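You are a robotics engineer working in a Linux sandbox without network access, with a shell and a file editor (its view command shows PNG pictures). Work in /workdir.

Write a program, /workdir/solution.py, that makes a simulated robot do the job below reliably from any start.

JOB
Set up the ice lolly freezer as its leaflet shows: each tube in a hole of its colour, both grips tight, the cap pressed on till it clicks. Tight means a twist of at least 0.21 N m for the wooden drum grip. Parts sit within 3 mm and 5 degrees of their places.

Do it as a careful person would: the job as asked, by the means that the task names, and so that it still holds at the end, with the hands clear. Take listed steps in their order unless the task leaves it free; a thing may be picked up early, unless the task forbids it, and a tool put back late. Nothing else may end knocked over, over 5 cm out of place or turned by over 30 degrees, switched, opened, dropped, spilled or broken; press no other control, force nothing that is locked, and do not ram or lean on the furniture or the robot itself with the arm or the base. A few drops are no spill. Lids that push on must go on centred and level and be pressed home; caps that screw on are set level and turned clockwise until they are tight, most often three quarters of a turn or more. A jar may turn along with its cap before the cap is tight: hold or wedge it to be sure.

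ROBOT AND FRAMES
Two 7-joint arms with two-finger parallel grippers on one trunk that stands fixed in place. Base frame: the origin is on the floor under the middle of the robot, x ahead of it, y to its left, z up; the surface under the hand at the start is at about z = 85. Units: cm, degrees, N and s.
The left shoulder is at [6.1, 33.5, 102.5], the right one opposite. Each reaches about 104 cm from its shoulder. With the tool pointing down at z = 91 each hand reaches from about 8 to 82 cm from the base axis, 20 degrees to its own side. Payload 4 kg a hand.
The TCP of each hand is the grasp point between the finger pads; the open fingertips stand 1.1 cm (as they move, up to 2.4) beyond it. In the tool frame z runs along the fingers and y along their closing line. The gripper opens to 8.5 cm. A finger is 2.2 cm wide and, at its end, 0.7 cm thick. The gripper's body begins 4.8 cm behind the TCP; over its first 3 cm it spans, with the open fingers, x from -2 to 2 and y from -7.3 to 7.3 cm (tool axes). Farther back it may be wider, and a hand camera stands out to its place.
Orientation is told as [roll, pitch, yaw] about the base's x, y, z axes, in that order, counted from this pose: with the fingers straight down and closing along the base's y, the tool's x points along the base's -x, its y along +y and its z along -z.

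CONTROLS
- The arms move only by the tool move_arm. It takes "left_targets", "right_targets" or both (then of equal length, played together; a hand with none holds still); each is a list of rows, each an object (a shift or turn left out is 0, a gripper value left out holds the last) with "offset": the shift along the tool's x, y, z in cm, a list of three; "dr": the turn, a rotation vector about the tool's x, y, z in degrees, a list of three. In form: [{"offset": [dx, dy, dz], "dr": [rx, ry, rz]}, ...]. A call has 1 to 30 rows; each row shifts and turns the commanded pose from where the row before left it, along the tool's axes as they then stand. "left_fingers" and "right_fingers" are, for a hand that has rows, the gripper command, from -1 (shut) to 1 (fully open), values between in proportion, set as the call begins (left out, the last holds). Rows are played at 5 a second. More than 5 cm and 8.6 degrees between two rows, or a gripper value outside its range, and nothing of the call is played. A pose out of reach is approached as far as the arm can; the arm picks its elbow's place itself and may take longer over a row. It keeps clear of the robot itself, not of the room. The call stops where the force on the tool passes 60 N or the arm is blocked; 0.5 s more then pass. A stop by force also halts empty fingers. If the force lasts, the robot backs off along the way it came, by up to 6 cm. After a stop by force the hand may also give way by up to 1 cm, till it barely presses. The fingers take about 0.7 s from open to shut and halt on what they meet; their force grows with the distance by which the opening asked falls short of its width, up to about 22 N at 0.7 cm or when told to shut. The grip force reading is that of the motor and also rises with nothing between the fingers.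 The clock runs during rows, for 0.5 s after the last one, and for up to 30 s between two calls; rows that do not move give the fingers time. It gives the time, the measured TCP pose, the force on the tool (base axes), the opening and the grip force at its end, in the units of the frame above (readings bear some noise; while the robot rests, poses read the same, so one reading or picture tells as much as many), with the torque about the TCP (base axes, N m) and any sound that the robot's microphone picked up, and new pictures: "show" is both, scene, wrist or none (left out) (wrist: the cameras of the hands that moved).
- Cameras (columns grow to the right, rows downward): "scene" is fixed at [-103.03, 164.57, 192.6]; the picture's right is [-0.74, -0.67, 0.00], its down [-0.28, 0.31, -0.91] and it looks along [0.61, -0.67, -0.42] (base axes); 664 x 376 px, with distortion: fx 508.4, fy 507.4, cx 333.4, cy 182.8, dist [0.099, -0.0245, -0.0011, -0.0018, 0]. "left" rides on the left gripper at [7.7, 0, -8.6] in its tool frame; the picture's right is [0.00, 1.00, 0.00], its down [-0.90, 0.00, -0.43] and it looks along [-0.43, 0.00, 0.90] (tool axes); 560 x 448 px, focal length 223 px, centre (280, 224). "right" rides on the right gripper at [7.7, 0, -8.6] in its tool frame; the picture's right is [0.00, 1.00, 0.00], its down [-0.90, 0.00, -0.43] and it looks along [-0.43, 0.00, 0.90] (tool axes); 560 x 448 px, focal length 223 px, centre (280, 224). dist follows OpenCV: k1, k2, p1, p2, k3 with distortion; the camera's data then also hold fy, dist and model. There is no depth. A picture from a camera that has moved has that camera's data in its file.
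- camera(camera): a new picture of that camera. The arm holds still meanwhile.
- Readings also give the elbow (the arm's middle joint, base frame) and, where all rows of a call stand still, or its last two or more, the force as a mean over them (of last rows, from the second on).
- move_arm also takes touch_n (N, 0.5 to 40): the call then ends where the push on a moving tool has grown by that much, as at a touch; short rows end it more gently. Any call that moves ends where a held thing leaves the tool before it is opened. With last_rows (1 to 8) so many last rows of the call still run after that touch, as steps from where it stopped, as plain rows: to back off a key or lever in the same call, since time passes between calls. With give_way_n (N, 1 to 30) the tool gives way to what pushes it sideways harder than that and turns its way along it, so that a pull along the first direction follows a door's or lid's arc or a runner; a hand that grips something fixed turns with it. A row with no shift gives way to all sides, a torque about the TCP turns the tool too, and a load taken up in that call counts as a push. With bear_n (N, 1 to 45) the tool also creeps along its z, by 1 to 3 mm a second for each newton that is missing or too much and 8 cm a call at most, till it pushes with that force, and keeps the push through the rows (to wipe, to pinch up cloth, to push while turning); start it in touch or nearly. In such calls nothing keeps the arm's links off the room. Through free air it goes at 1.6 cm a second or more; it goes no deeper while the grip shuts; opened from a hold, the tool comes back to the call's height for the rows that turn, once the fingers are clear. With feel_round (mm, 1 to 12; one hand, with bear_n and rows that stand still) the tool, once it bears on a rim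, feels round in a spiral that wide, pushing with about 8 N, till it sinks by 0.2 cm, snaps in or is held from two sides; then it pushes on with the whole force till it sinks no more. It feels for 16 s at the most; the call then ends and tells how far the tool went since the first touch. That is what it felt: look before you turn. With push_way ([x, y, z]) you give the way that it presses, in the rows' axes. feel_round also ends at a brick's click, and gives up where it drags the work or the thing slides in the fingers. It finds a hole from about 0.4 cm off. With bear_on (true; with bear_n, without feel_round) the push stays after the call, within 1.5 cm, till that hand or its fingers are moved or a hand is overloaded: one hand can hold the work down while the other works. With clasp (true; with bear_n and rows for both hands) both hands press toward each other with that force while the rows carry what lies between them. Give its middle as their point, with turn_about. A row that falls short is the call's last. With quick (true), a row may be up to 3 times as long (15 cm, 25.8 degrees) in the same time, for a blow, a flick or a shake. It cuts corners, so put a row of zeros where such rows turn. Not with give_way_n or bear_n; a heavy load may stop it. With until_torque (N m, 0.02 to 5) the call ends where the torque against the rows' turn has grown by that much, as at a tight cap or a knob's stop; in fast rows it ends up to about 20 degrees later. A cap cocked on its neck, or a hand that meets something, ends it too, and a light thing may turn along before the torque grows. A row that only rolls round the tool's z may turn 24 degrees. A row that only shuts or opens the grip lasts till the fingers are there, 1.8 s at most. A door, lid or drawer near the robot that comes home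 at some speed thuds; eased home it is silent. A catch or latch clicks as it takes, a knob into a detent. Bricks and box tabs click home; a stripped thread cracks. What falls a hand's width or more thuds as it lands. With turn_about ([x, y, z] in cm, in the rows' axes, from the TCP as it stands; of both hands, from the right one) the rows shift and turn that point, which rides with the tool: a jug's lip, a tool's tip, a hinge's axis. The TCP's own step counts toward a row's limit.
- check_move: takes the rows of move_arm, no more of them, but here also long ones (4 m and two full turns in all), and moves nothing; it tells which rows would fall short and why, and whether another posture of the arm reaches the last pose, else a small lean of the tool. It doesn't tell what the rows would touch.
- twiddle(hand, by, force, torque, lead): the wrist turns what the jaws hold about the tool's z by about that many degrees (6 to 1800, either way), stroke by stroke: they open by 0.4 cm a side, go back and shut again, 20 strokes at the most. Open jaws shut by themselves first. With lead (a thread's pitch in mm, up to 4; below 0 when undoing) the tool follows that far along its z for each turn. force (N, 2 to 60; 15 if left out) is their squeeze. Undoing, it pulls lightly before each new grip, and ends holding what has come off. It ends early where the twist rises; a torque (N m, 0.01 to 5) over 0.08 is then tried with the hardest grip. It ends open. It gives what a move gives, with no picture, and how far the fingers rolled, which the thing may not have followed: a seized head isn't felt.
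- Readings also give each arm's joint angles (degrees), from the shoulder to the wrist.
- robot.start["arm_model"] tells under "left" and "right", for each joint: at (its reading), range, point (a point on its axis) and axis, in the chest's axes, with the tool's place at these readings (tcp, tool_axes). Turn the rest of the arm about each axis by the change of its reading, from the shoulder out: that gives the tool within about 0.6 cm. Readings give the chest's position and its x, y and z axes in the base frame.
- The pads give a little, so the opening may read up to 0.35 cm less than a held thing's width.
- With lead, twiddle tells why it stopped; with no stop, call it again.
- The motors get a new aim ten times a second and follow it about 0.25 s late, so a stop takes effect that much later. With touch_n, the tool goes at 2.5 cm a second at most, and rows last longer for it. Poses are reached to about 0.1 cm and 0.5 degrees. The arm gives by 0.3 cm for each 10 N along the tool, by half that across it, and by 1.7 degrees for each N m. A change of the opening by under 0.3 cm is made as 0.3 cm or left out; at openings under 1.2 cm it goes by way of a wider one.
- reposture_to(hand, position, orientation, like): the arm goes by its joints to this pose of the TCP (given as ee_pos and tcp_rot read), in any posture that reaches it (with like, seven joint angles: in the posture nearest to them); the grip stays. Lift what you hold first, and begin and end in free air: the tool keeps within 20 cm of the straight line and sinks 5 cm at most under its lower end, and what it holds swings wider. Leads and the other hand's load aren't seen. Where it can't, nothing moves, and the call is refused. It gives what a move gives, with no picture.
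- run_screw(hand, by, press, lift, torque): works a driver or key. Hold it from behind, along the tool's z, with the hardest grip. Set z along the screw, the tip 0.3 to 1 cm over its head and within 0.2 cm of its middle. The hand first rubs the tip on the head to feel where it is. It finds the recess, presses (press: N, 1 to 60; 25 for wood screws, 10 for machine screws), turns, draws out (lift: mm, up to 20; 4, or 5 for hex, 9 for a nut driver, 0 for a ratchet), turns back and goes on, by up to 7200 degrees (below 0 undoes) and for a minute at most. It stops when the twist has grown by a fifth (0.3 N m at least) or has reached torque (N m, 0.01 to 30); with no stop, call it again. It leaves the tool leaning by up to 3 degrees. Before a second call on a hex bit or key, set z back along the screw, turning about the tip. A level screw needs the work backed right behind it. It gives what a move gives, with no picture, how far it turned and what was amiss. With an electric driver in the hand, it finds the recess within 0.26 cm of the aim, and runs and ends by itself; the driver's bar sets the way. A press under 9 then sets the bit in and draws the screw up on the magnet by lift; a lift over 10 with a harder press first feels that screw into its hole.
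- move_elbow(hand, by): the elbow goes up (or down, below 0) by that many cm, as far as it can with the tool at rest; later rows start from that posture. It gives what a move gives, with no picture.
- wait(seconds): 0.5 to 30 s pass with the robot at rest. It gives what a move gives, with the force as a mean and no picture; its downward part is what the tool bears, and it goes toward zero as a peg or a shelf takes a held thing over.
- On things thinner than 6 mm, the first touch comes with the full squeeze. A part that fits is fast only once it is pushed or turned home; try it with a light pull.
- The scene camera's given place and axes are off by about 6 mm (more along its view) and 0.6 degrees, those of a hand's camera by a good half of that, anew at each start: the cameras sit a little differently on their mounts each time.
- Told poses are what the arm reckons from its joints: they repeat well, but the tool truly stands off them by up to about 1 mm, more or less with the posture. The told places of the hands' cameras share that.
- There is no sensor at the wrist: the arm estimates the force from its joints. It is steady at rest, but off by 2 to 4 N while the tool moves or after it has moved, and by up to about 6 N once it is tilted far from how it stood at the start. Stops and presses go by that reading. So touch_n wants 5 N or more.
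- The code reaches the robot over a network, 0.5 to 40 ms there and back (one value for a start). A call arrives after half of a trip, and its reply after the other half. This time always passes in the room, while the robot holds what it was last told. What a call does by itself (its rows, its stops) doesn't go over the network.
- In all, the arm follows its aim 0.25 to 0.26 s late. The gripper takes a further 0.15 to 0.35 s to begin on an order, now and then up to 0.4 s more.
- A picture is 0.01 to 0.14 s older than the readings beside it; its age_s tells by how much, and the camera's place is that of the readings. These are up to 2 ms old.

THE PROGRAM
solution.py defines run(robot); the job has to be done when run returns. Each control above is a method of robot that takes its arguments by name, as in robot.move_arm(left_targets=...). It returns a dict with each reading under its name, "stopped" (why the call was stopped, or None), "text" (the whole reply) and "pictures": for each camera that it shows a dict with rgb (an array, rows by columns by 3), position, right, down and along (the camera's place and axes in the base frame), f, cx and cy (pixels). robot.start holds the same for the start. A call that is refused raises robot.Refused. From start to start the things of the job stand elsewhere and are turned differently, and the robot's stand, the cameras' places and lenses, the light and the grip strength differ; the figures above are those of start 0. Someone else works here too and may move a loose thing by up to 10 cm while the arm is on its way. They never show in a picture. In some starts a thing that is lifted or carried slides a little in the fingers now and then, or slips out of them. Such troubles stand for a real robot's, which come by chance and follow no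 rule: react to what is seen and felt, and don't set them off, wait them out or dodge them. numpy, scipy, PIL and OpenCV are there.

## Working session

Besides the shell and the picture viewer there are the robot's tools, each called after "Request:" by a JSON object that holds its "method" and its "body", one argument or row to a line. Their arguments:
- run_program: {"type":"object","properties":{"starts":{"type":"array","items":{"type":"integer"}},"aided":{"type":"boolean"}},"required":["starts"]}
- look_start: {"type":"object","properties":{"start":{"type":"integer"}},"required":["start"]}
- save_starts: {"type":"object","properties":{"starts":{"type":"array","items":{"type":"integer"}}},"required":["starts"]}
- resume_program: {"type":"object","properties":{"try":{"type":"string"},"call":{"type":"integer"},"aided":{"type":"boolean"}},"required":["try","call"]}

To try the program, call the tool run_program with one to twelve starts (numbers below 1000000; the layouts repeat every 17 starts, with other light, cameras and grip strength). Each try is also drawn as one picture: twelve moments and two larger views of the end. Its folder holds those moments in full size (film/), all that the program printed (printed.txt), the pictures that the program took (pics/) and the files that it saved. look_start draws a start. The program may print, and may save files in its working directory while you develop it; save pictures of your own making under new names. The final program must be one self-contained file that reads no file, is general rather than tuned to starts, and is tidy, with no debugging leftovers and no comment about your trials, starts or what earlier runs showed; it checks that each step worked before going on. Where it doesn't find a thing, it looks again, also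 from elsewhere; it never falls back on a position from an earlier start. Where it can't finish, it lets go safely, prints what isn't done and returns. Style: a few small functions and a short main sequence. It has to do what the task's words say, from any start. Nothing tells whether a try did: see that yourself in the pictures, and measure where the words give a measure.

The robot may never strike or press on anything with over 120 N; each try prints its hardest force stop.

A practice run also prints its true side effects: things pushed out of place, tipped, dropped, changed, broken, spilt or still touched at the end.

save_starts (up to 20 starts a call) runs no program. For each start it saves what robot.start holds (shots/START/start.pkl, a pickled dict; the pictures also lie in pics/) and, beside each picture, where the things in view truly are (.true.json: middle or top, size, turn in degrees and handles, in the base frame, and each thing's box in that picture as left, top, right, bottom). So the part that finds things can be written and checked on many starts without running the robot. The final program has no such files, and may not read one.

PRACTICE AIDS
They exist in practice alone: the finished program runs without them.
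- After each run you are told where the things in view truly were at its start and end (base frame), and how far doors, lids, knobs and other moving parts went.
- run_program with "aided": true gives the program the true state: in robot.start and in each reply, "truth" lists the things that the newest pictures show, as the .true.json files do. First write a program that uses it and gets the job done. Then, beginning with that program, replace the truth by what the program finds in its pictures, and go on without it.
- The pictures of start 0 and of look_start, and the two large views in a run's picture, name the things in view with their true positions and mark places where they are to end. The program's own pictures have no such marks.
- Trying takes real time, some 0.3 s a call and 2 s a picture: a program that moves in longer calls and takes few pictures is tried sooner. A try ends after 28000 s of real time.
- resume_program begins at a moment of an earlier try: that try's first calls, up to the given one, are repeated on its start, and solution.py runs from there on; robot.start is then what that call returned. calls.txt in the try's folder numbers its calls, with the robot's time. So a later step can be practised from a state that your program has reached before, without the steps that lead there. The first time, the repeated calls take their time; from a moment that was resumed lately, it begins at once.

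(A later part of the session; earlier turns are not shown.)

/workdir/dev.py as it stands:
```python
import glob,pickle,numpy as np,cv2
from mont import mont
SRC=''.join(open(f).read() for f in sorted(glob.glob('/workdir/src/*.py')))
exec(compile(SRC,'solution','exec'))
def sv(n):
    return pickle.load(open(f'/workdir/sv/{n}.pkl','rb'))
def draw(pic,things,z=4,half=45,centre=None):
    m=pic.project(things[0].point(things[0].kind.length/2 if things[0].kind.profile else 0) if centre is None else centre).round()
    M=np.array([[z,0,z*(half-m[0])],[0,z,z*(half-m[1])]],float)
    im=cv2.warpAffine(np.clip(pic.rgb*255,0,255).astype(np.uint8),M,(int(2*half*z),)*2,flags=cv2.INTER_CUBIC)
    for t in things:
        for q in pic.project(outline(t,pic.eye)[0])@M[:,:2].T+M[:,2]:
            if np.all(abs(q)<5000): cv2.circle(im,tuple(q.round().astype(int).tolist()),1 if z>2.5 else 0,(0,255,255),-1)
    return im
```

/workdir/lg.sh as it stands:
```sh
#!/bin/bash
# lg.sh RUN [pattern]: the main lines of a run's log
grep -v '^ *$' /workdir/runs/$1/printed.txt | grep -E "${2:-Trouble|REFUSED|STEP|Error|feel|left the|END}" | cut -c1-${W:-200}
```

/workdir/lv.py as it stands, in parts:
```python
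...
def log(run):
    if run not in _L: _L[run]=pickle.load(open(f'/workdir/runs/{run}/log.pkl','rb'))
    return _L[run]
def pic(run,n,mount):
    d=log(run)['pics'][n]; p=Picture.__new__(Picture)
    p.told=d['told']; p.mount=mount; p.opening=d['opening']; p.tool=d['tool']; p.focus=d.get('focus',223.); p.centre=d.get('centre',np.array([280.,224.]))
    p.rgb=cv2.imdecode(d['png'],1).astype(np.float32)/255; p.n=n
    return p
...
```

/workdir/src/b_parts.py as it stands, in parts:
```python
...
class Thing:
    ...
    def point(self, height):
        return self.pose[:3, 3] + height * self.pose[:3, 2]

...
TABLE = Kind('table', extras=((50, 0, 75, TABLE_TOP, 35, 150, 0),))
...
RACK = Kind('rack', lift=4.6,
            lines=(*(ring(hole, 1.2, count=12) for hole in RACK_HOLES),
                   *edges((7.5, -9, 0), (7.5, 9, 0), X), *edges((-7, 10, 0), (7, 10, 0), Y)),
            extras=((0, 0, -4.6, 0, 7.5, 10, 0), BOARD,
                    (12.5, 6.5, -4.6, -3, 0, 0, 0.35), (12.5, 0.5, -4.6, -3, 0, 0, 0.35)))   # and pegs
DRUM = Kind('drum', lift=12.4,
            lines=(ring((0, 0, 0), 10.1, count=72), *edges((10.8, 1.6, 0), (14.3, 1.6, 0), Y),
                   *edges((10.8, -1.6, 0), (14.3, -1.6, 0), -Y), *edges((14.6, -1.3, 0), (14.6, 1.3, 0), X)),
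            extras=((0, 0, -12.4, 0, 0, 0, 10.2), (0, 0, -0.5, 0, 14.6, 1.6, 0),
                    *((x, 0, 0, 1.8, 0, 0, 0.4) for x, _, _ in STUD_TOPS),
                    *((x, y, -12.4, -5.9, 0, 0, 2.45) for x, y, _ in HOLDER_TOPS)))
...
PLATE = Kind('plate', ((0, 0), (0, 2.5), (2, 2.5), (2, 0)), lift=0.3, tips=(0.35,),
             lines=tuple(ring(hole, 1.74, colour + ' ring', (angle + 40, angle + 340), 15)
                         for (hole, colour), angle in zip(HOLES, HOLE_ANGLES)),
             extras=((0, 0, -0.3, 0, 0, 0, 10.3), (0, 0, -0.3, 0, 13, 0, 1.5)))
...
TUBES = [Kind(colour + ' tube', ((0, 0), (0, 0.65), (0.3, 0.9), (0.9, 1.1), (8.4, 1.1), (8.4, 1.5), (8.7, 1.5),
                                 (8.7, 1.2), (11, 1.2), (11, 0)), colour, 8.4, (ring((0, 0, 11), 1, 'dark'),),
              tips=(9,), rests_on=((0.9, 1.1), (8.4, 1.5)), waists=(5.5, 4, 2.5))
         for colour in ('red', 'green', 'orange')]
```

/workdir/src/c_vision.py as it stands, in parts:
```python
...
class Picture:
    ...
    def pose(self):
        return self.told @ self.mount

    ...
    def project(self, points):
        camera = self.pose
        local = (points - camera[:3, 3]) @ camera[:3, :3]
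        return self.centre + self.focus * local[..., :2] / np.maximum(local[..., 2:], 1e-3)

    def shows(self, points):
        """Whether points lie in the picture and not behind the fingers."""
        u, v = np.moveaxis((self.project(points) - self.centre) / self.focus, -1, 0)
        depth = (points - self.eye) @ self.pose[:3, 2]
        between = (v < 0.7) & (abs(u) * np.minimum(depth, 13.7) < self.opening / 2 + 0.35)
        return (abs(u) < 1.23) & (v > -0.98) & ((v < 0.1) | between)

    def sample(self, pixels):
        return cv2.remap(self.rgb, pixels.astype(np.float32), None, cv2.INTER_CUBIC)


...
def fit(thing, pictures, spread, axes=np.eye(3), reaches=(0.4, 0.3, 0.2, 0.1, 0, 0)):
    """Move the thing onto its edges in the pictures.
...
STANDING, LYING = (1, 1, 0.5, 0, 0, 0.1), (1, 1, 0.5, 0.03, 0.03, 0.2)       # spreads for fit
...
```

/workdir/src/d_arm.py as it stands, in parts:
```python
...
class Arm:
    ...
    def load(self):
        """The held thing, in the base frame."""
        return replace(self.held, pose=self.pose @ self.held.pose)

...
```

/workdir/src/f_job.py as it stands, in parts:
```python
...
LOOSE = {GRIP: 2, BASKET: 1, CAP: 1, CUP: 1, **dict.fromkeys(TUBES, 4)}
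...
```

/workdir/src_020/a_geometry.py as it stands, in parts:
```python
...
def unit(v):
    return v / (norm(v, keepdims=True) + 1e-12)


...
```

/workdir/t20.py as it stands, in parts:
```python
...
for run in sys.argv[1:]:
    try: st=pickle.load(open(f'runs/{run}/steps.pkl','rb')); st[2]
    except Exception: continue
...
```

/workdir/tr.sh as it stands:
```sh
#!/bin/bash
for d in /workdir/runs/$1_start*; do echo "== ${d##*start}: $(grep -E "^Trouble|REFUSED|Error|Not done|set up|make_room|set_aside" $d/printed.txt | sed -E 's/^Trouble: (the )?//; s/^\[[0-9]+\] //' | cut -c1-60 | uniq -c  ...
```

Request:
{"method": "run_program", "body": {
  "starts": [64,67,68,69,70,71,72,73,74,75,76,77]
}}

```text
start 64: the program ran to its end; ended at 1645 s after 883 calls; force stops 0; side effects: none; picture: runs/022_start64/film.png
truly, at the start (base frame, cm): ice lolly drum middle [39.9, 13.0, 92.9], turned -90.0 degrees; tube plate middle [45.5, 41.0, 86.9], turned -90.0 degrees; red lolly tube middle [40.1, -32.4, 86.3], turned 17.0 degrees; green lolly tube middle [33.0, -7.5, 91.3], turned -90.0 degrees; orange lolly tube middle [38.0, -7.5, 91.3], turned -90.0 degrees; orange lolly tube middle [38.0, -12.5, 91.3], turned -90.0 degrees; green lolly tube middle [33.0, -12.5, 91.3], turned -90.0 degrees; red lolly tube middle [55.0, -21.0, 91.3], turned 46.0 degrees; red lolly tube middle [35.5, -32.5, 86.3], turned -161.0 degrees; green lolly tube middle [33.0, -17.5, 91.3], turned -90.0 degrees; orange lolly tube middle [38.0, -17.5, 91.3], turned -90.0 degrees; orange lolly tube middle [38.0, -22.5, 91.3], turned -90.0 degrees; green lolly tube middle [44.7, -28.2, 90.5], turned -84.0 degrees; red lolly tube middle [28.0, -22.5, 91.3], turned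 -90.0 degrees; salt basket middle [30.8, 50.4, 89.6], turned -16.0 degrees; yellow stick cup middle [47.8, -20.5, 91.3], turned 10.0 degrees
truly, at the end (base frame, cm): ice lolly drum middle [39.9, 13.0, 92.9], turned -90.0 degrees; tube plate middle [40.6, 13.2, 99.4], turned 90.0 degrees; red lolly tube middle [38.7, 6.2, 95.6], turned 121.0 degrees; green lolly tube middle [45.6, 8.0, 95.6], turned -121.0 degrees; orange lolly tube middle [47.5, 11.2, 95.6], turned -121.0 degrees; orange lolly tube middle [47.7, 15.0, 95.6], turned -61.0 degrees; green lolly tube middle [45.8, 18.3, 95.6], turned 31.0 degrees; red lolly tube middle [42.6, 6.3, 95.6], turned -12.0 degrees; red lolly tube middle [38.8, 20.3, 95.6], turned 75.0 degrees; green lolly tube middle [35.6, 18.3, 95.6], turned 101.0 degrees; orange lolly tube middle [33.6, 15.0, 95.6], turned 34.0 degrees; orange lolly tube middle [33.6, 11.3, 95.6], turned 61.0 degrees; green lolly tube middle [35.6, 8.0, 95.6], turned 125.0 degrees; red lolly tube middle [42.5, 20.1, 95.6], turned 20.0 degrees; salt basket middle [40.6, 13.2, 98.4], turned -78.0 degrees; yellow stick cup middle [31.7, 4.3, 95.7], turned -110.0 degrees
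                                                                                                                                                                                                                                                                                                                                                                                                                                                                                                                                                                                                                                                                                                                                                                                                                                                                                                                                                                                                                                                                                                                                                                                                                                                                                                                                                                                                                                                                                                                                                                                                                                                                                                                                                                                                                                                                                                                                                                                                                                                                                                                                                                                                                                                                                                                                                                                                                                                                                                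                                                                                        
END 1644.9

start 67: the program ran to its end; ended at 1624 s after 840 calls; force stops 0; side effects: none; picture: runs/022_start67/film.png
truly, at the start (base frame, cm): ice lolly drum middle [34.9, 28.0, 92.9], turned -90.0 degrees; tube plate middle [40.3, 59.5, 86.9], turned -86.0 degrees; red lolly tube middle [21.7, -13.2, 90.5], turned 140.0 degrees; green lolly tube middle [28.0, 7.5, 91.3], turned -90.0 degrees; orange lolly tube middle [33.0, 7.5, 91.3], turned -90.0 degrees; orange lolly tube middle [33.0, 2.5, 91.3], turned -90.0 degrees; green lolly tube middle [28.0, 2.5, 91.3], turned -90.0 degrees; red lolly tube middle [47.2, -9.1, 91.3], turned 139.0 degrees; red lolly tube middle [38.4, 6.4, 91.3], turned 35.0 degrees; green lolly tube middle [28.0, -2.5, 91.3], turned -90.0 degrees; orange lolly tube middle [50.0, -2.1, 91.3], turned 38.0 degrees; orange lolly tube middle [33.0, -7.5, 91.3], turned -90.0 degrees; green lolly tube middle [38.9, -0.9, 91.3], turned 152.0 degrees; red lolly tube middle [23.0, -7.5, 91.3], turned -90.0 degrees; salt basket middle [24.8, 64.2, 89.6], turned -78.0 degrees; yellow stick cup middle [40.8, -11.6, 91.3], turned -51.0 degrees
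truly, at the end (base frame, cm): ice lolly drum middle [34.9, 28.0, 92.9], turned -90.0 degrees; tube plate middle [35.5, 28.0, 99.4], turned 90.0 degrees; red lolly tube middle [37.3, 34.9, 95.6], turned -138.0 degrees; green lolly tube middle [30.3, 33.2, 95.6], turned 59.0 degrees; orange lolly tube middle [42.5, 29.8, 95.6], turned -73.0 degrees; orange lolly tube middle [28.4, 29.9, 95.6], turned 114.0 degrees; green lolly tube middle [30.3, 23.0, 95.6], turned 66.0 degrees; red lolly tube middle [33.7, 35.2, 95.6], turned -149.0 degrees; red lolly tube middle [33.6, 20.9, 95.6], turned -167.0 degrees; green lolly tube middle [40.7, 33.3, 95.6], turned -18.0 degrees; orange lolly tube middle [28.4, 26.0, 95.6], turned 133.0 degrees; orange lolly tube middle [42.4, 26.0, 95.6], turned -99.0 degrees; green lolly tube middle [40.5, 22.8, 95.6], turned 156.0 degrees; red lolly tube middle [37.4, 21.0, 95.6], turned 108.0 degrees; salt basket middle [35.4, 28.1, 98.4], turned 15.0 degrees; yellow stick cup middle [26.7, 19.2, 95.7], turned 154.0 degrees
                                                                                                                                                                                                                                                                                                                                                                                                                                                                                                                                                                                                                                                                                                                                                                                                                                                                                                                                                                                                                                                                                                                                                                                                                                                                                                                                                                               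                                                                                                                                                                                                                                                                                                                                                                                                                                                                                                                                                                                                                                                                                                                                                                                                                                                                                                                                                                                                                                                                                                                                                                                                         
END 1623.5

start 68: the program ran to its end; ended at 1512 s after 824 calls; force stops 0; side effects: none; picture: runs/022_start68/film.png
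truly, at the start (base frame, cm): ice lolly drum middle [34.9, 18.0, 92.9], turned -90.0 degrees; tube plate middle [40.5, 46.0, 86.9], turned -90.0 degrees; red lolly tube middle [23.0, -2.5, 91.3], turned -90.0 degrees; green lolly tube middle [28.0, -2.5, 91.3], turned -90.0 degrees; orange lolly tube middle [33.0, -2.5, 91.3], turned -90.0 degrees; orange lolly tube middle [45.0, -13.3, 91.3], turned -94.0 degrees; green lolly tube middle [25.9, -23.2, 90.5], turned -41.0 degrees; red lolly tube middle [38.0, -4.2, 91.3], turned -137.0 degrees; red lolly tube middle [42.0, -20.3, 91.3], turned -124.0 degrees; green lolly tube middle [23.0, -12.5, 91.3], turned 73.0 degrees; orange lolly tube middle [33.0, -12.5, 91.3], turned -90.0 degrees; orange lolly tube middle [35.2, -27.5, 86.3], turned 179.0 degrees; green lolly tube middle [28.0, -17.5, 91.3], turned -90.0 degrees; red lolly tube middle [23.0, -17.5, 91.3], turned -90.0 degrees; salt basket middle [24.7, 55.9, 89.6], turned -176.0 degrees; yellow stick cup middle [49.2, -18.9, 91.3], turned 37.0 degrees
truly, at the end (base frame, cm): ice lolly drum middle [34.9, 18.0, 92.9], turned -90.0 degrees; tube plate middle [35.5, 18.0, 99.4], turned -90.0 degrees; red lolly tube middle [37.4, 11.1, 95.6], turned -170.0 degrees; green lolly tube middle [40.6, 12.8, 95.6], turned -69.0 degrees; orange lolly tube middle [42.5, 16.2, 95.6], turned -102.0 degrees; orange lolly tube middle [28.5, 20.0, 95.6], turned -9.0 degrees; green lolly tube middle [30.5, 12.8, 95.6], turned 25.0 degrees; red lolly tube middle [37.2, 25.0, 95.6], turned 168.0 degrees; red lolly tube middle [33.5, 25.0, 95.6], turned -44.0 degrees; green lolly tube middle [40.7, 23.1, 95.6], turned -121.0 degrees; orange lolly tube middle [42.5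, 20.0, 95.6], turned -179.0 degrees; orange lolly tube middle [28.4, 16.0, 95.6], turned -92.0 degrees; green lolly tube middle [30.3, 23.0, 95.6], turned 16.0 degrees; red lolly tube middle [33.7, 10.8, 95.6], turned -16.0 degrees; salt basket middle [35.6, 18.0, 98.4], turned -73.0 degrees; yellow stick cup middle [26.7, 9.2, 95.7], turned -60.0 degrees
                                                                                                                                                                                                                                                                                                                                                                                                                                                                                                                                                                                                                                                                                                                                                                                                                                                                                                                                                                                                                                                                                                                                                                                                                                                                                                                                                                                                                                                                                                                                                                                                                                                                                                                                                                                                                                                                                                                                                                                                                                                                                                                         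                                                                                                                                                                                                                                                                                                                                                                                                                                                               
END 1511.8

start 69: the program ran to its end; ended at 1892 s after 960 calls; force stops 0; side effects: none; picture: runs/022_start69/film.png
truly, at the start (base frame, cm): ice lolly drum middle [38.3, 20.5, 92.9], turned 14.0 degrees; tube plate middle [40.3, 50.5, 86.9], turned -89.0 degrees; red lolly tube middle [23.4, 1.8, 91.3], turned -89.0 degrees; green lolly tube middle [28.4, 1.9, 91.3], turned -89.0 degrees; orange lolly tube middle [33.4, 2.0, 91.3], turned -89.0 degrees; orange lolly tube middle [33.5, -3.0, 91.3], turned -89.0 degrees; green lolly tube middle [28.5, -3.1, 91.3], turned -89.0 degrees; red lolly tube middle [49.5, -10.4, 91.3], turned 75.0 degrees; red lolly tube middle [23.6, -8.2, 91.3], turned -89.0 degrees; green lolly tube middle [28.6, -8.1, 91.3], turned -89.0 degrees; orange lolly tube middle [26.9, -23.1, 86.3], turned -10.0 degrees; orange lolly tube middle [33.6, -13.0, 91.3], turned -89.0 degrees; green lolly tube middle [49.6, -15.7, 91.3], turned 168.0 degrees; red lolly tube middle [23.6, -13.2, 91.3], turned -89.0 degrees; salt basket middle [21.4, 67.8, 87.2], turned -6.0 degrees; yellow stick cup middle [41.6, -12.4, 91.3], turned -89.0 degrees
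truly, at the end (base frame, cm): ice lolly drum middle [38.3, 20.5, 92.9], turned 14.0 degrees; tube plate middle [38.2, 21.1, 99.4], turned -166.0 degrees; red lolly tube middle [32.0, 17.5, 95.6], turned 103.0 degrees; green lolly tube middle [34.5, 14.9, 95.6], turned 167.0 degrees; orange lolly tube middle [38.3, 13.9, 95.6], turned -35.0 degrees; orange lolly tube middle [41.7, 14.7, 95.6], turned -75.0 degrees; green lolly tube middle [44.5, 17.5, 95.6], turned 136.0 degrees; red lolly tube middle [44.5, 24.8, 95.6], turned 74.0 degrees; red lolly tube middle [23.6, -8.2, 91.3], turned -89.0 degrees; green lolly tube middle [42.0, 27.2, 95.6], turned 22.0 degrees; orange lolly tube middle [31.0, 21.1, 95.6], turned 15.0 degrees; orange lolly tube middle [38.4, 28.3, 95.6], turned 43.0 degrees; green lolly tube middle [32.0, 24.6, 95.6], turned 110.0 degrees; red lolly tube middle [45.4, 21.0, 95.6], turned -161.0 degrees; salt basket middle [38.3, 20.9, 98.4], turned 105.0 degrees; yellow stick cup middle [41.6, -12.4, 91.3], turned -89.0 degrees
                                                                                                                                                                                                                                                                                                                                                                                                                                                                                                                                                                                                                                                                                                                                                                                                                                                                                                                                                                                                                                                                                                                                                                                                                                                                                                                                                                                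                                                                                                                                                                                                                                                                                                                                                                                                                                                                                                                                                                                                                                                                                                                                                                                                                                                                                                                                                                                                                                                                                                                                                                                                        
END 1891.9

start 70: the program ran to its end; ended at 1414 s after 748 calls; force stops 0; side effects: none; picture: runs/022_start70/film.png
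truly, at the start (base frame, cm): ice lolly drum middle [34.9, 13.0, 92.9], turned -90.0 degrees; tube plate middle [41.8, 47.0, 86.9], turned 96.0 degrees; red lolly tube middle [23.0, -7.5, 91.3], turned -90.0 degrees; green lolly tube middle [28.0, -7.5, 91.3], turned -90.0 degrees; orange lolly tube middle [38.7, -7.7, 91.3], turned 58.0 degrees; orange lolly tube middle [37.0, -16.6, 91.3], turned 127.0 degrees; green lolly tube middle [16.8, -30.6, 86.1], turned -57.0 degrees; red lolly tube middle [23.0, -12.5, 91.3], turned -90.0 degrees; red lolly tube middle [23.0, -17.5, 91.3], turned -90.0 degrees; green lolly tube middle [28.0, -17.5, 91.3], turned -90.0 degrees; orange lolly tube middle [50.9, -18.7, 91.3], turned -90.0 degrees; orange lolly tube middle [37.2, -23.4, 91.3], turned -110.0 degrees; green lolly tube middle [28.9, -32.3, 86.3], turned 157.0 degrees; red lolly tube middle [23.0, -22.5, 91.3], turned -90.0 degrees; salt basket middle [23.7, 45.0, 89.6], turned -90.0 degrees; yellow stick cup middle [43.9, -24.2, 91.3], turned -9.0 degrees
truly, at the end (base frame, cm): ice lolly drum middle [34.9, 13.0, 92.9], turned -90.0 degrees; tube plate middle [35.5, 13.0, 99.4], turned -90.0 degrees; red lolly tube middle [37.5, 19.8, 95.6], turned 1.0 degrees; green lolly tube middle [40.5, 7.8, 95.6], turned -72.0 degrees; orange lolly tube middle [42.4, 11.0, 95.6], turned 18.0 degrees; orange lolly tube middle [42.5, 14.9, 95.6], turned -6.0 degrees; green lolly tube middle [30.4, 7.8, 95.6], turned 162.0 degrees; red lolly tube middle [37.4, 6.0, 95.6], turned 96.0 degrees; red lolly tube middle [33.7, 5.8, 95.6], turned -75.0 degrees; green lolly tube middle [40.5, 18.1, 95.6], turned -96.0 degrees; orange lolly tube middle [28.6, 11.0, 95.6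], turned 51.0 degrees; orange lolly tube middle [28.5, 15.0, 95.6], turned 149.0 degrees; green lolly tube middle [30.3, 18.1, 95.6], turned 134.0 degrees; red lolly tube middle [33.7, 20.1, 95.6], turned 4.0 degrees; salt basket middle [35.4, 13.0, 98.4], turned 39.0 degrees; yellow stick cup middle [26.7, 4.2, 95.7], turned -116.0 degrees
                                                                                                                                                                                                                                                                                                                                                                                                                                                                                                                                                                                                                                                                                                                                                                                                                                                                                                                                                                                                                                                                                                                                                                                                                                                                                                                                                                                                                                                                                                                                                                                                                                                                                                                                                                                                                                                                                                                                                                                                                                                                                                                                        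                                                                                                                                                                                                                                                                                                                                                                                                                                                
END 1414.5

start 71: the program ran to its end; ended at 1459 s after 783 calls; force stops 0; side effects: none; picture: runs/022_start71/film.png
truly, at the start (base frame, cm): ice lolly drum middle [41.0, 22.1, 92.9], turned -90.0 degrees; tube plate middle [49.6, 57.0, 86.9], turned -1.0 degrees; red lolly tube middle [29.0, 1.7, 91.3], turned -90.0 degrees; green lolly tube middle [34.0, 1.7, 91.3], turned -90.0 degrees; orange lolly tube middle [39.0, 1.6, 91.3], turned -90.0 degrees; orange lolly tube middle [39.0, -3.4, 91.3], turned -90.0 degrees; green lolly tube middle [34.0, -3.3, 91.3], turned -90.0 degrees; red lolly tube middle [29.0, -3.3, 91.3], turned -90.0 degrees; red lolly tube middle [29.0, -8.3, 91.3], turned -90.0 degrees; green lolly tube middle [34.0, -8.3, 91.3], turned -90.0 degrees; orange lolly tube middle [53.0, -8.3, 91.3], turned 16.0 degrees; orange lolly tube middle [50.8, -13.9, 91.3], turned -82.0 degrees; green lolly tube middle [34.0, -13.3, 91.3], turned -90.0 degrees; red lolly tube middle [29.0, -13.3, 91.3], turned -90.0 degrees; yellow stick cup middle [56.2, -14.2, 91.3], turned -80.0 degrees; wooden drum grip middle [53.9, 2.7, 87.2], turned 167.0 degrees
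truly, at the end (base frame, cm): ice lolly drum middle [41.0, 22.1, 92.9], turned -90.0 degrees; tube plate middle [41.6, 22.1, 99.4], turned -90.0 degrees; red lolly tube middle [43.6, 15.1, 95.6], turned 137.0 degrees; green lolly tube middle [36.5, 16.9, 95.6], turned 63.0 degrees; orange lolly tube middle [48.7, 20.1, 95.6], turned -147.0 degrees; orange lolly tube middle [48.7, 24.1, 95.6], turned 176.0 degrees; green lolly tube middle [36.6, 27.3, 95.6], turned 63.0 degrees; red lolly tube middle [43.5, 29.0, 95.6], turned -42.0 degrees; red lolly tube middle [39.8, 29.2, 95.6], turned -31.0 degrees; green lolly tube middle [46.8, 16.8, 95.6], turned -165.0 degrees; orange lolly tube middle [34.7, 24.0, 95.6], turned 120.0 degrees; orange lolly tube middle [34.7, 20.1, 95.6], turned -120.0 degrees; green lolly tube middle [46.9, 27.2, 95.6], turned 56.0 degrees; red lolly tube middle [39.7, 15.1, 95.6], turned 122.0 degrees; salt basket middle [41.7, 22.2, 98.4], turned -83.0 degrees; yellow stick cup middle [32.8, 13.2, 95.7], turned 155.0 degrees
                                                                                                                                                                                                                                                                                                                                                                                                                                                                                                                                                                                                                                                                                                                                                                                                                                                                                                                                                                                                                                                                                                                                                                                                                                                                                                                                                                              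                                                                                                                                                                                                                                                                                                                                                                                                                                                                                                                                                                                                                                                                                                                                                                                                                                                                                                                                                                                                                                                                                                                                                                                                          
END 1459.4

start 72: the program ran to its end; ended at 1368 s after 728 calls; force stops 0; side effects: none; picture: runs/022_start72/film.png
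truly, at the start (base frame, cm): ice lolly drum middle [34.9, 18.0, 92.9], turned -90.0 degrees; tube plate middle [40.5, 46.0, 86.9], turned -90.0 degrees; red lolly tube middle [38.4, -20.1, 91.3], turned -170.0 degrees; green lolly tube middle [28.0, -2.5, 91.3], turned -90.0 degrees; orange lolly tube middle [33.0, -2.5, 91.3], turned -90.0 degrees; orange lolly tube middle [33.0, -7.5, 91.3], turned -90.0 degrees; green lolly tube middle [39.3, -7.6, 91.3], turned 81.0 degrees; red lolly tube middle [23.0, -7.5, 91.3], turned -90.0 degrees; red lolly tube middle [23.0, -12.5, 91.3], turned -90.0 degrees; green lolly tube middle [28.0, -12.5, 91.3], turned -90.0 degrees; orange lolly tube middle [33.0, -12.5, 91.3], turned -90.0 degrees; orange lolly tube middle [48.6, -18.1, 91.3], turned 12.0 degrees; green lolly tube middle [30.7, -26.6, 86.3], turned -137.0 degrees; red lolly tube middle [23.0, -17.5, 91.3], turned -90.0 degrees; salt basket middle [23.7, 50.0, 89.6], turned -90.0 degrees; yellow stick cup middle [38.9, -13.9, 91.3], turned -41.0 degrees
truly, at the end (base frame, cm): ice lolly drum middle [34.9, 18.0, 92.9], turned -90.0 degrees; tube plate middle [35.6, 18.0, 99.4], turned 90.0 degrees; red lolly tube middle [33.8, 11.0, 95.6], turned -93.0 degrees; green lolly tube middle [40.6, 12.8, 95.6], turned -89.0 degrees; orange lolly tube middle [42.6, 16.0, 95.6], turned -141.0 degrees; orange lolly tube middle [42.8, 20.0, 95.6], turned 99.0 degrees; green lolly tube middle [30.6, 23.2, 95.6], turned -128.0 degrees; red lolly tube middle [37.5, 11.1, 95.6], turned 92.0 degrees; green lolly tube middle [41.0, 23.2, 95.6], turned 69.0 degrees; orange lolly tube middle [28.6, 19.9, 95.6], turned 143.0 degrees; orange lolly tube middle [28.6,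 16.1, 95.6], turned -33.0 degrees; green lolly tube middle [30.6, 12.8, 95.6], turned 165.0 degrees; salt basket middle [35.7, 18.2, 98.4], turned 9.0 degrees; yellow stick cup middle [26.7, 9.2, 95.7], turned 179.0 degrees; wooden drum grip middle [35.6, 31.0, 102.5], turned 87.0 degrees; wooden drum grip middle [35.5, 5.0, 102.5], turned 16.0 degrees
                                                                                                                                                                                                                                                                                                                                                                                                                                                                                                                                                                                                                                                                                                                                                                                                                                                                                                                                                                                                                                                                                                                                                                                                                                                                                                                                                                                                                                                                                                                                                                                                                                                                                                                                                                                                                                                                                                                                                                                                                                                                                                                            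                                                                                                                                                                                                                                                                                                                                                                                                                                                            
END 1367.5

start 73: the program ran to its end; ended at 1286 s after 699 calls; force stops 0; side effects: none; picture: runs/022_start73/film.png
truly, at the start (base frame, cm): ice lolly drum middle [34.9, 18.0, 92.9], turned -90.0 degrees; tube plate middle [40.5, 46.0, 86.9], turned -90.0 degrees; red lolly tube middle [37.9, -2.8, 91.3], turned -22.0 degrees; green lolly tube middle [28.0, -2.5, 91.3], turned -90.0 degrees; orange lolly tube middle [48.1, -16.4, 91.3], turned 86.0 degrees; orange lolly tube middle [33.0, -7.5, 91.3], turned -90.0 degrees; green lolly tube middle [28.0, -7.5, 91.3], turned -90.0 degrees; red lolly tube middle [23.0, -7.5, 91.3], turned -90.0 degrees; red lolly tube middle [23.0, -12.5, 91.3], turned -90.0 degrees; green lolly tube middle [28.0, -12.5, 91.3], turned -90.0 degrees; orange lolly tube middle [33.0, -12.5, 91.3], turned -90.0 degrees; orange lolly tube middle [35.9, -21.4, 91.3], turned 68.0 degrees; green lolly tube middle [24.3, -23.2, 90.5], turned 54.0 degrees; red lolly tube middle [30.1, -21.2, 91.3], turned 35.0 degrees; salt basket middle [23.7, 50.0, 89.6], turned -90.0 degrees; yellow stick cup middle [41.8, -20.0, 91.3], turned 25.0 degrees
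truly, at the end (base frame, cm): ice lolly drum middle [34.9, 18.0, 92.9], turned -90.0 degrees; tube plate middle [35.6, 18.1, 99.4], turned 90.0 degrees; red lolly tube middle [37.5, 11.1, 95.6], turned 166.0 degrees; green lolly tube middle [40.6, 12.9, 95.6], turned -164.0 degrees; orange lolly tube middle [28.6, 16.3, 95.6], turned 52.0 degrees; orange lolly tube middle [42.8, 16.1, 95.6], turned -141.0 degrees; green lolly tube middle [30.5, 23.3, 95.6], turned 58.0 degrees; red lolly tube middle [37.5, 25.1, 95.6], turned -36.0 degrees; red lolly tube middle [33.6, 25.1, 95.6], turned -86.0 degrees; green lolly tube middle [30.4, 12.8, 95.6], turned 80.0 degrees; orange lolly tube middle [42.7, 19.9, 95.6], turned -77.0 degrees; orange lolly tube middle [28.5, 20.1, 95.6], turned 139.0 degrees; green lolly tube middle [40.9, 23.2, 95.6], turned -134.0 degrees; red lolly tube middle [33.7, 11.0, 95.6], turned 170.0 degrees; salt basket middle [35.8, 18.0, 98.4], turned 8.0 degrees; yellow stick cup middle [26.6, 9.3, 95.7], turned -67.0 degrees
                                                                                                                                                                                                                                                                                                                                                                                                                                                                                                                                                                                                                                                                                                                                                                                                                                                                                                                                                                                                                                                                                                                                                                                                                                                                                                                                                                                  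                                                                                                                                                                                                                                                                                                                                                                                                                                                                                                                                                                                                                                                                                                                                                                                                                                                                                                                                                                                                                                                                                                                                                                                                      
END 1286.3

start 74: the program ran to its end; ended at 1785 s after 955 calls; force stops 0; side effects: none; picture: runs/022_start74/film.png
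truly, at the start (base frame, cm): ice lolly drum middle [39.9, 8.0, 92.9], turned -90.0 degrees; tube plate middle [45.5, 36.0, 86.9], turned -90.0 degrees; red lolly tube middle [42.7, -33.2, 90.5], turned 0.0 degrees; green lolly tube middle [33.0, -12.5, 91.3], turned -90.0 degrees; orange lolly tube middle [38.0, -12.5, 91.3], turned -90.0 degrees; orange lolly tube middle [38.0, -17.5, 91.3], turned -90.0 degrees; green lolly tube middle [33.0, -17.5, 91.3], turned -90.0 degrees; red lolly tube middle [28.0, -17.5, 91.3], turned -90.0 degrees; red lolly tube middle [28.0, -22.5, 91.3], turned -90.0 degrees; green lolly tube middle [33.0, -22.5, 91.3], turned -90.0 degrees; orange lolly tube middle [38.0, -22.5, 91.3], turned -90.0 degrees; orange lolly tube middle [37.9, -31.1, 91.3], turned -22.0 degrees; green lolly tube middle [33.0, -27.5, 91.3], turned -90.0 degrees; red lolly tube middle [28.2, -33.2, 90.5], turned -105.0 degrees; salt basket middle [28.7, 40.0, 89.6], turned -90.0 degrees; yellow stick cup middle [49.2, -28.7, 91.3], turned -13.0 degrees
truly, at the end (base frame, cm): ice lolly drum middle [39.9, 8.0, 92.9], turned -90.0 degrees; tube plate middle [40.4, 8.0, 99.4], turned 89.0 degrees; red lolly tube middle [42.2, 1.0, 95.6], turned 108.0 degrees; green lolly tube middle [45.8, 13.0, 95.6], turned 33.0 degrees; orange lolly tube middle [47.3, 5.9, 95.6], turned -148.0 degrees; orange lolly tube middle [47.6, 9.7, 95.6], turned -81.0 degrees; green lolly tube middle [35.5, 13.2, 95.6], turned 59.0 degrees; red lolly tube middle [38.5, 15.2, 95.6], turned -43.0 degrees; red lolly tube middle [38.4, 1.0, 95.6], turned 126.0 degrees; green lolly tube middle [35.4, 2.9, 95.6], turned -95.0 degrees; orange lolly tube middle [33.4, 10.1, 95.6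], turned -178.0 degrees; orange lolly tube middle [33.4, 6.2, 95.6], turned -45.0 degrees; green lolly tube middle [45.4, 2.7, 95.6], turned 1.0 degrees; red lolly tube middle [42.5, 14.9, 95.6], turned 137.0 degrees; salt basket middle [40.4, 7.9, 98.4], turned 41.0 degrees; yellow stick cup middle [31.6, -0.8, 95.7], turned 161.0 degrees
                                                                                                                                                                                                                                                                                                                                                                                                                                                                                                                                                                                                                                                                                                                                                                                                                                                                                                                                                                                                                                                                                                                                                                                                                                                                                                                                                                                                                                                                                                                                                                                                                                                                                                                                                                                                                                                                                                                                                                                                                                                                                                                                         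                                                                                                                                                                                                                                                                                                                                                                                                                                               
END 1785.4

start 75: the program ran to its end; ended at 1327 s after 722 calls; force stops 0; side effects: none; picture: runs/022_start75/film.png
truly, at the start (base frame, cm): ice lolly drum middle [34.9, 18.0, 92.9], turned -90.0 degrees; tube plate middle [40.5, 46.0, 86.9], turned -90.0 degrees; red lolly tube middle [23.0, -2.5, 91.3], turned -90.0 degrees; green lolly tube middle [28.0, -2.5, 91.3], turned -90.0 degrees; orange lolly tube middle [36.6, -1.5, 91.3], turned -168.0 degrees; orange lolly tube middle [33.0, -7.5, 91.3], turned -90.0 degrees; green lolly tube middle [28.0, -7.5, 91.3], turned -90.0 degrees; red lolly tube middle [23.0, -7.5, 91.3], turned -90.0 degrees; red lolly tube middle [23.0, -12.5, 91.3], turned -90.0 degrees; green lolly tube middle [41.8, -19.6, 91.3], turned 61.0 degrees; orange lolly tube middle [33.0, -12.5, 91.3], turned -90.0 degrees; orange lolly tube middle [36.3, -27.5, 86.3], turned -3.0 degrees; green lolly tube middle [27.5, -27.5, 86.3], turned 177.0 degrees; red lolly tube middle [23.0, -17.5, 91.3], turned -90.0 degrees; salt basket middle [24.8, 56.2, 89.6], turned 91.0 degrees; yellow stick cup middle [50.8, -12.3, 91.3], turned 172.0 degrees
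truly, at the end (base frame, cm): ice lolly drum middle [34.9, 18.0, 92.9], turned -90.0 degrees; tube plate middle [35.5, 18.0, 99.4], turned 90.0 degrees; red lolly tube middle [33.8, 25.1, 95.6], turned -31.0 degrees; green lolly tube middle [40.6, 12.8, 95.6], turned -170.0 degrees; orange lolly tube middle [28.5, 19.9, 95.6], turned -35.0 degrees; orange lolly tube middle [42.5, 16.0, 95.6], turned -138.0 degrees; green lolly tube middle [40.8, 23.1, 95.6], turned 76.0 degrees; red lolly tube middle [33.7, 10.8, 95.6], turned 81.0 degrees; red lolly tube middle [37.4, 11.0, 95.6], turned 84.0 degrees; green lolly tube middle [30.4, 23.2, 95.6], turned 127.0 degrees; orange lolly tube middle [42.6, 19.9, 95.6], turned 4.0 degrees; orange lolly tube middle [28.5, 16.2, 95.6], turned 13.0 degrees; green lolly tube middle [30.5, 12.8, 95.6], turned 123.0 degrees; red lolly tube middle [37.4, 24.9, 95.6], turned -13.0 degrees; salt basket middle [35.5, 17.9, 98.4], turned -166.0 degrees; yellow stick cup middle [26.6, 9.3, 95.7], turned 67.0 degrees
                                                                                                                                                                                                                                                                                                                                                                                                                                                                                                                                                                                                                                                                                                                                                                                                                                                                                                                                                                                                                                                                                                                                                                                                                                                                                                                                                                                    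                                                                                                                                                                                                                                                                                                                                                                                                                                                                                                                                                                                                                                                                                                                                                                                                                                                                                                                                                                                                                                                                                                                                                                                                    
END 1327.1

start 76: the program ran to its end; ended at 1356 s after 736 calls; force stops 0; side effects: none; picture: runs/022_start76/film.png
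truly, at the start (base frame, cm): ice lolly drum middle [39.9, 8.0, 92.9], turned -90.0 degrees; tube plate middle [45.5, 36.0, 86.9], turned -90.0 degrees; red lolly tube middle [28.0, -12.5, 91.3], turned -90.0 degrees; green lolly tube middle [51.3, -26.2, 91.3], turned 59.0 degrees; orange lolly tube middle [38.0, -12.5, 91.3], turned -90.0 degrees; orange lolly tube middle [38.0, -17.5, 91.3], turned -90.0 degrees; green lolly tube middle [33.0, -17.5, 91.3], turned -90.0 degrees; red lolly tube middle [28.0, -17.5, 91.3], turned -90.0 degrees; red lolly tube middle [28.0, -22.5, 91.3], turned -90.0 degrees; green lolly tube middle [43.5, -18.4, 91.3], turned -124.0 degrees; orange lolly tube middle [33.3, -37.2, 86.3], turned 18.0 degrees; orange lolly tube middle [39.5, -33.2, 90.5], turned 178.0 degrees; green lolly tube middle [33.0, -27.5, 91.3], turned -90.0 degrees; red lolly tube middle [28.0, -27.5, 91.3], turned -90.0 degrees; salt basket middle [27.0, 47.6, 89.6], turned -178.0 degrees; yellow stick cup middle [44.8, -24.0, 91.3], turned 0.0 degrees
truly, at the end (base frame, cm): ice lolly drum middle [39.9, 8.0, 92.9], turned -90.0 degrees; tube plate middle [40.6, 8.1, 99.4], turned -90.0 degrees; red lolly tube middle [42.5, 1.1, 95.6], turned 98.0 degrees; green lolly tube middle [35.5, 13.4, 95.6], turned -69.0 degrees; orange lolly tube middle [47.5, 6.1, 95.6], turned -130.0 degrees; orange lolly tube middle [47.6, 10.1, 95.6], turned -90.0 degrees; green lolly tube middle [45.7, 3.0, 95.6], turned -78.0 degrees; red lolly tube middle [42.4, 15.1, 95.6], turned -42.0 degrees; red lolly tube middle [38.7, 15.2, 95.6], turned 27.0 degrees; green lolly tube middle [45.7, 13.4, 95.6], turned 104.0 degrees; orange lolly tube middle [33.5, 6.2,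 95.6], turned 164.0 degrees; orange lolly tube middle [33.5, 10.0, 95.6], turned -11.0 degrees; green lolly tube middle [35.5, 2.9, 95.6], turned 119.0 degrees; red lolly tube middle [38.7, 1.0, 95.6], turned -64.0 degrees; salt basket middle [40.6, 8.1, 98.4], turned -54.0 degrees; yellow stick cup middle [31.7, -0.8, 95.7], turned -114.0 degrees
                                                                                                                                                                                                                                                                                                                                                                                                                                                                                                                                                                                                                                                                                                                                                                                                                                                                                                                                                                                                                                                                                                                                                                                                                                                                                                                                                                                                                                                                                                                                                                                                                                                                                                                                                                                                                                                                                                                                                                                                                                                                                                                                 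                                                                                                                                                                                                                                                                                                                                                                                                                                                       
END 1356.3

start 77: the program ran to its end; ended at 1304 s after 714 calls; force stops 0; side effects: none; picture: runs/022_start77/film.png
truly, at the start (base frame, cm): ice lolly drum middle [34.9, 28.0, 92.9], turned -90.0 degrees; tube plate middle [40.5, 56.0, 86.9], turned -90.0 degrees; red lolly tube middle [23.0, 7.5, 91.3], turned -90.0 degrees; green lolly tube middle [37.6, -1.9, 91.3], turned -90.0 degrees; orange lolly tube middle [33.0, 7.5, 91.3], turned -90.0 degrees; orange lolly tube middle [33.0, 2.5, 91.3], turned -90.0 degrees; green lolly tube middle [28.0, 2.5, 91.3], turned -90.0 degrees; red lolly tube middle [46.0, -11.0, 91.3], turned -167.0 degrees; red lolly tube middle [47.4, -4.2, 91.3], turned -20.0 degrees; green lolly tube middle [28.0, -2.5, 91.3], turned -90.0 degrees; orange lolly tube middle [38.9, 2.8, 91.3], turned 159.0 degrees; orange lolly tube middle [38.7, -17.5, 86.3], turned -16.0 degrees; green lolly tube middle [28.0, -7.5, 91.3], turned -90.0 degrees; red lolly tube middle [27.5, -13.2, 90.5], turned -61.0 degrees; salt basket middle [20.7, 66.8, 89.6], turned -95.0 degrees; yellow stick cup middle [41.0, -7.0, 91.3], turned -90.0 degrees
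truly, at the end (base frame, cm): ice lolly drum middle [34.9, 28.0, 92.9], turned -90.0 degrees; tube plate middle [35.6, 27.9, 99.4], turned -90.0 degrees; red lolly tube middle [37.5, 20.9, 95.6], turned 179.0 degrees; green lolly tube middle [40.9, 33.1, 95.6], turned -11.0 degrees; orange lolly tube middle [28.5, 29.8, 95.6], turned 87.0 degrees; orange lolly tube middle [42.5, 29.8, 95.6], turned 104.0 degrees; green lolly tube middle [30.6, 22.8, 95.6], turned 73.0 degrees; red lolly tube middle [33.7, 20.8, 95.6], turned -120.0 degrees; red lolly tube middle [33.8, 34.9, 95.6], turned 75.0 degrees; green lolly tube middle [30.5, 33.1, 95.6], turned -9.0 degrees; orange lolly tube middle [42.5, 25.9, 95.6], turned 179.0 degrees; orange lolly tube middle [28.6, 25.9, 95.6], turned 165.0 degrees; green lolly tube middle [40.7, 22.7, 95.6], turned -146.0 degrees; red lolly tube middle [37.5, 34.8, 95.6], turned -33.0 degrees; salt basket middle [35.7, 27.8, 98.4], turned -171.0 degrees; yellow stick cup middle [26.7, 19.2, 95.7], turned 122.0 degrees
                                                                                                                                                                                                                                                                                                                                                                                                                                                                                                                                                                                                                                                                                                                                                                                                                                                                                                                                                                                                                                                                                                                                                                                                                                                                                                                                                                               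                                                                                                                                                                                                                                                                                                                                                                                                                                                                                                                                                                                                                                                                                                                                                                                                                                                                                                                                                                                                                                                                                                                                                                                                         
END 1304.1
```

```bash
cd /workdir; ./tr.sh 022 14 | cut -c1-520; ./lg.sh 022_start69 "Trouble|STEP|plan|seated|lower|install ->|  red tube" | sed -n '/STEP 12/,$p' | head -48 | sed -E 's/ +/ /g' | cut -c1-140
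```

```text
== 64: grip has left the fingers;grip is not in its place;cap is not where it was;cap is not in its place;The freezer is set up.;
== 67: orange tube has left the fingers;orange tube is not in its place;orange tube has left the fingers;orange tube is not in its place;The freezer is set up.;
== 68: 3 plate does not go in;plate is not in its place;set_aside plate;The freezer is set up.;
== 69: make_room ;next part is not in sight and in reach;orange tube is not in its place;make_room ;next part is not in sight and in reach;orange tube is not in its place;orange tube is not where it was;orange tube is not in its place;orange tube is not where it was;orange tube is not in its place;orange tube is not where it was;orange tube is not in its place;orange tube is not where it was;orange tube is not in its place;
== 70: The freezer is set up.;
== 71: red tube has left the fingers;red tube is not in its place;The freezer is set up.;
== 72: The freezer is set up.;
== 73: The freezer is set up.;
== 74: plate is not where it was;plate is not in its place;plate has left the fingers;plate is not in its place;cup has left the fingers;cup is not in its place;The freezer is set up.;
== 75: The freezer is set up.;
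== 76: The freezer is set up.;
== 77: The freezer is set up.;
[752] STEP 12 press True in 16
[752] plan -> left red tube [23.41 1.99 91.3 ] ax[0. 0. 1.] s0.52 lean 0.0 foot [-0. 0. 11.4] spin 0 (0.7s)
[788] lower -> short -0.19 aside [-0. -0.09] (0.0s)
[794] seated -> True (0.0s)
[794] install -> red tube [31.89 17.54 95.7 ] ax[-0. -0. 1.] s0.69 (1.9s)
[794] STEP 13 set_part True in 41
[794] plan -> left red tube [ 23.62 -13.03 91.3 ] ax[0. 0. 1.] s0.52 lean 0.0 foot [-0. 0. 11.4] spin 90 (0.5s)
[824] lower -> short -0.17 aside [0.07 0.08] (0.0s)
[829] seated -> True (0.0s)
[829] install -> red tube [45.53 21.05 95.74] ax[-0. -0. 1.] s0.81 (1.7s)
[829] STEP 14 set_part True in 36
[829] plan -> left red tube [ 49.48 -10.31 91.3 ] ax[0. 0. 1.] s0.65 lean 20.0 foot [-3.37 0. 11.15] spin 105 (0.6s)
[857] lower -> short -0.22 aside [-0.04 0.09] (0.0s)
[862] seated -> True (0.0s)
[862] install -> red tube [44.58 24.74 95.75] ax[-0. -0. 1.] s0.82 (1.8s)
[862] STEP 15 set_part True in 33
[862] plan -> right red tube [ 26.89 -22.93 86.38] ax[ 0.01 -1. 0.05] s0.50 lean 90.0 foot [-5.5 0. 1.36] spin 180 (0.7s)
[887] plan -> left red tube [ 37.94 -0.06 117.78] ax[0.01 0.69 0.72] s0.00 lean 20.0 foot [-3.37 0. 11.15] spin -75 (0.2s)
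[920] lower -> short -0.27 aside [ 0.01 -0.03] (0.0s)
[925] seated -> True (0.0s)
[925] install -> red tube [30.97 21.22 95.72] ax[-0. -0. 1.] s0.90 (2.6s)
[925] STEP 16 set_part True in 62
[925] plan -> left green tube [28.42 2.04 91.3 ] ax[0. 0. 1.] s0.53 lean 0.0 foot [-0. 0. 11.4] spin 45 (0.4s)
[957] lower -> short -0.24 aside [ 0.13 -0.1 ] (0.0s)
[962] seated -> True (0.0s)
[962] install -> green tube [34.54 14.85 95.7 ] ax[-0. -0. 1.] s0.85 (1.5s)
[962] STEP 17 set_part True in 38
[962] plan -> left green tube [28.49 -2.97 91.3 ] ax[0. 0. 1.] s0.52 lean 0.0 foot [-0. 0. 11.4] spin 45 (0.3s)
[1000] lower -> short -0.22 aside [-0.04 -0.05] (0.0s)
[1005] seated -> True (0.0s)
[1005] install -> green tube [44.53 17.43 95.72] ax[-0. -0. 1.] s0.85 (1.4s)
[1005] STEP 18 set_part True in 43
[1005] plan -> left green tube [28.57 -7.96 91.3 ] ax[0. 0. 1.] s0.53 lean 0.0 foot [-0. 0. 11.4] spin 0 (0.2s)
[1042] lower -> short -0.16 aside [-0.07 0.01] (0.0s)
[1047] seated -> True (0.0s)
[1047] install -> green tube [41.94 27.42 95.76] ax[-0. -0. 1.] s0.70 (1.5s)
[1047] STEP 19 set_part True in 42
[1047] plan -> left green tube [ 49.55 -15.59 91.3 ] ax[0. 0. 1.] s0.70 lean 10.0 foot [-1.68 0. 11.44] spin 135 (0.2s)
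[1074] lower -> short -0.10 aside [ 0.01 -0.03] (0.0s)
[1079] seated -> True (0.0s)
[1079] install -> green tube [31.97 24.83 95.73] ax[-0. -0. 1.] s0.79 (1.1s)
[1079] STEP 20 set_part True in 32
[1079] plan -> left orange tube [33.43 2.09 91.3 ] ax[0. 0. 1.] s0.52 lean 0.0 foot [-0. 0. 11.4] spin 90 (0.3s)
[1106] lower -> short -0.23 aside [-0.03 0.12] (0.0s)
[1111] seated -> True (0.0s)
[1111] install -> orange tube [38.19 13.86 95.7 ] ax[-0. -0. 1.] s0.82 (1.3s)
[1111] STEP 21 set_part True in 32
[1111] plan -> left orange tube [33.48 -2.92 91.3 ] ax[0. 0. 1.] s0.43 lean 0.0 foot [-0. 0. 11.4] spin 15 (0.3s)
```

```bash
cd /workdir && export OMP_NUM_THREADS=1; cat > t22.py <<'E'
"""hues of the tubes' sleeves, and scores under each colour"""
from lv import *
np.set_printoptions(precision=2,suppress=True,linewidth=200)
K={k.name:k for k in [*LOOSE, DRUM, PLATE, RACK, TABLE]}
def hsv(t,p):
    axis=t.pose[:3,2]; across=unit(np.cross(p.eye-t.middle,axis)); h=np.linspace(9.1,10.6,6)[:,None,None]
    a=np.radians(np.linspace(-40,40,5))[:,None]
    q=t.point(h)+1.2*(np.cos(a)*np.cross(axis,across)+np.sin(a)*across)
    if not p.shows(q).all(): return None
    v=cv2.cvtColor(p.sample(p.project(q)).clip(0,1),cv2.COLOR_RGB2HSV).reshape(-1,3); v[:,0]=(v[:,0]+180)%360-180
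    return np.median(v,0)
for run in sys.argv[1:]:
    st=pickle.load(open(f'runs/{run}/steps.pkl','rb'))
    t0,t1=st[1]['time'],st[2]['time']; pics=log(run)['pics']
    ns=[n for n,p in enumerate(pics) if t0<p['time']<=t1 and p['side']=='right'][-6:]
    P=[pic(run,n,st[2]['arms'][1][0]) for n in ns]; out=[]; worst=9
    for k,T,s,u in st[2]['things']:
        t=Thing(K[k],T)
        if k in ('red tube','orange tube') and s>0.36:
            sc=[fit(replace(t,kind=kk),P,LYING if t.lying else STANDING).score for kk in (TUBES[0],TUBES[2])]
            H=np.array([v for p in P if (v:=hsv(t,p)) is not None])
            if t.lying: out.append(f"{k[0]}~ {sc[0]:.2f}/{sc[1]:.2f} h{H[:,0].round().astype(int)} s{np.median(H[:,1]):.1f} v{np.median(H[:,2]):.1f}")
            else: worst=min(worst,sc[k[0]=='o']/sc[k[0]!='o'])
    print(run[-2:],f'standing ratio {worst:.2f}',*out,flush=True)
E
(python t22.py 022_start{69,64,68,75,76,77} 021_start{61,59} > o1 & python t22.py 021_start{64,65} 020_start{58,60} 018_start{35,41,43} 022_start{67,71} > o2; wait); cat o1 o2
```

```text
69 standing ratio 1.14 r~ 0.50/0.46 h[18 16 18 18 21] s0.4 v0.8 r~ 0.35/0.14 h[11 12 22] s0.4 v0.8
64 standing ratio 1.29 r~ 0.58/0.07 h[-2 -1 -1  0] s0.5 v0.9 r~ 0.56/0.11 h[-2 -2 -1 -1] s0.5 v0.9
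68 standing ratio 1.05 o~ 0.32/0.66 h[22 21 22 24 21] s0.5 v0.8
75 standing ratio 1.22 o~ 0.23/0.69 h[24 24 25 27 24] s0.6 v0.9
76 standing ratio 1.24 o~ 0.19/0.59 h[26 23 28 24] s0.6 v0.9
77 standing ratio 1.03 o~ 0.34/0.65 h[20 19 26 27 26 22] s0.6 v0.9
61 standing ratio 1.19 r~ 0.64/0.07 h[3 1 2 1] s0.7 v0.9
59 standing ratio 1.22 o~ 0.29/0.55 h[23 20 29 26] s0.5 v0.9
64 standing ratio 1.26 r~ 0.58/0.06 h[-2 -1 -1 -1] s0.5 v0.9 r~ 0.56/0.11 h[-2 -1 -2 -1] s0.5 v0.9
65 standing ratio 1.18 o~ 0.23/0.65 h[27 25 25] s0.7 v0.9
58 standing ratio 1.15 o~ 0.18/0.55 h[21 24 26 25 27] s0.6 v1.0
60 standing ratio 1.23 o~ 0.22/0.56 h[22 20 27 26 24 24] s0.6 v1.0
35 standing ratio 1.14 o~ 0.36/0.68 h[23 21 27 27 27] s0.7 v0.9
41 standing ratio 1.22 o~ 0.17/0.60 h[24 24 27 27 22] s0.6 v1.0
43 standing ratio 1.21 o~ 0.26/0.61 h[23 21 27 28 26 24] s0.7 v0.9
67 standing ratio 1.19
71 standing ratio 1.15
```

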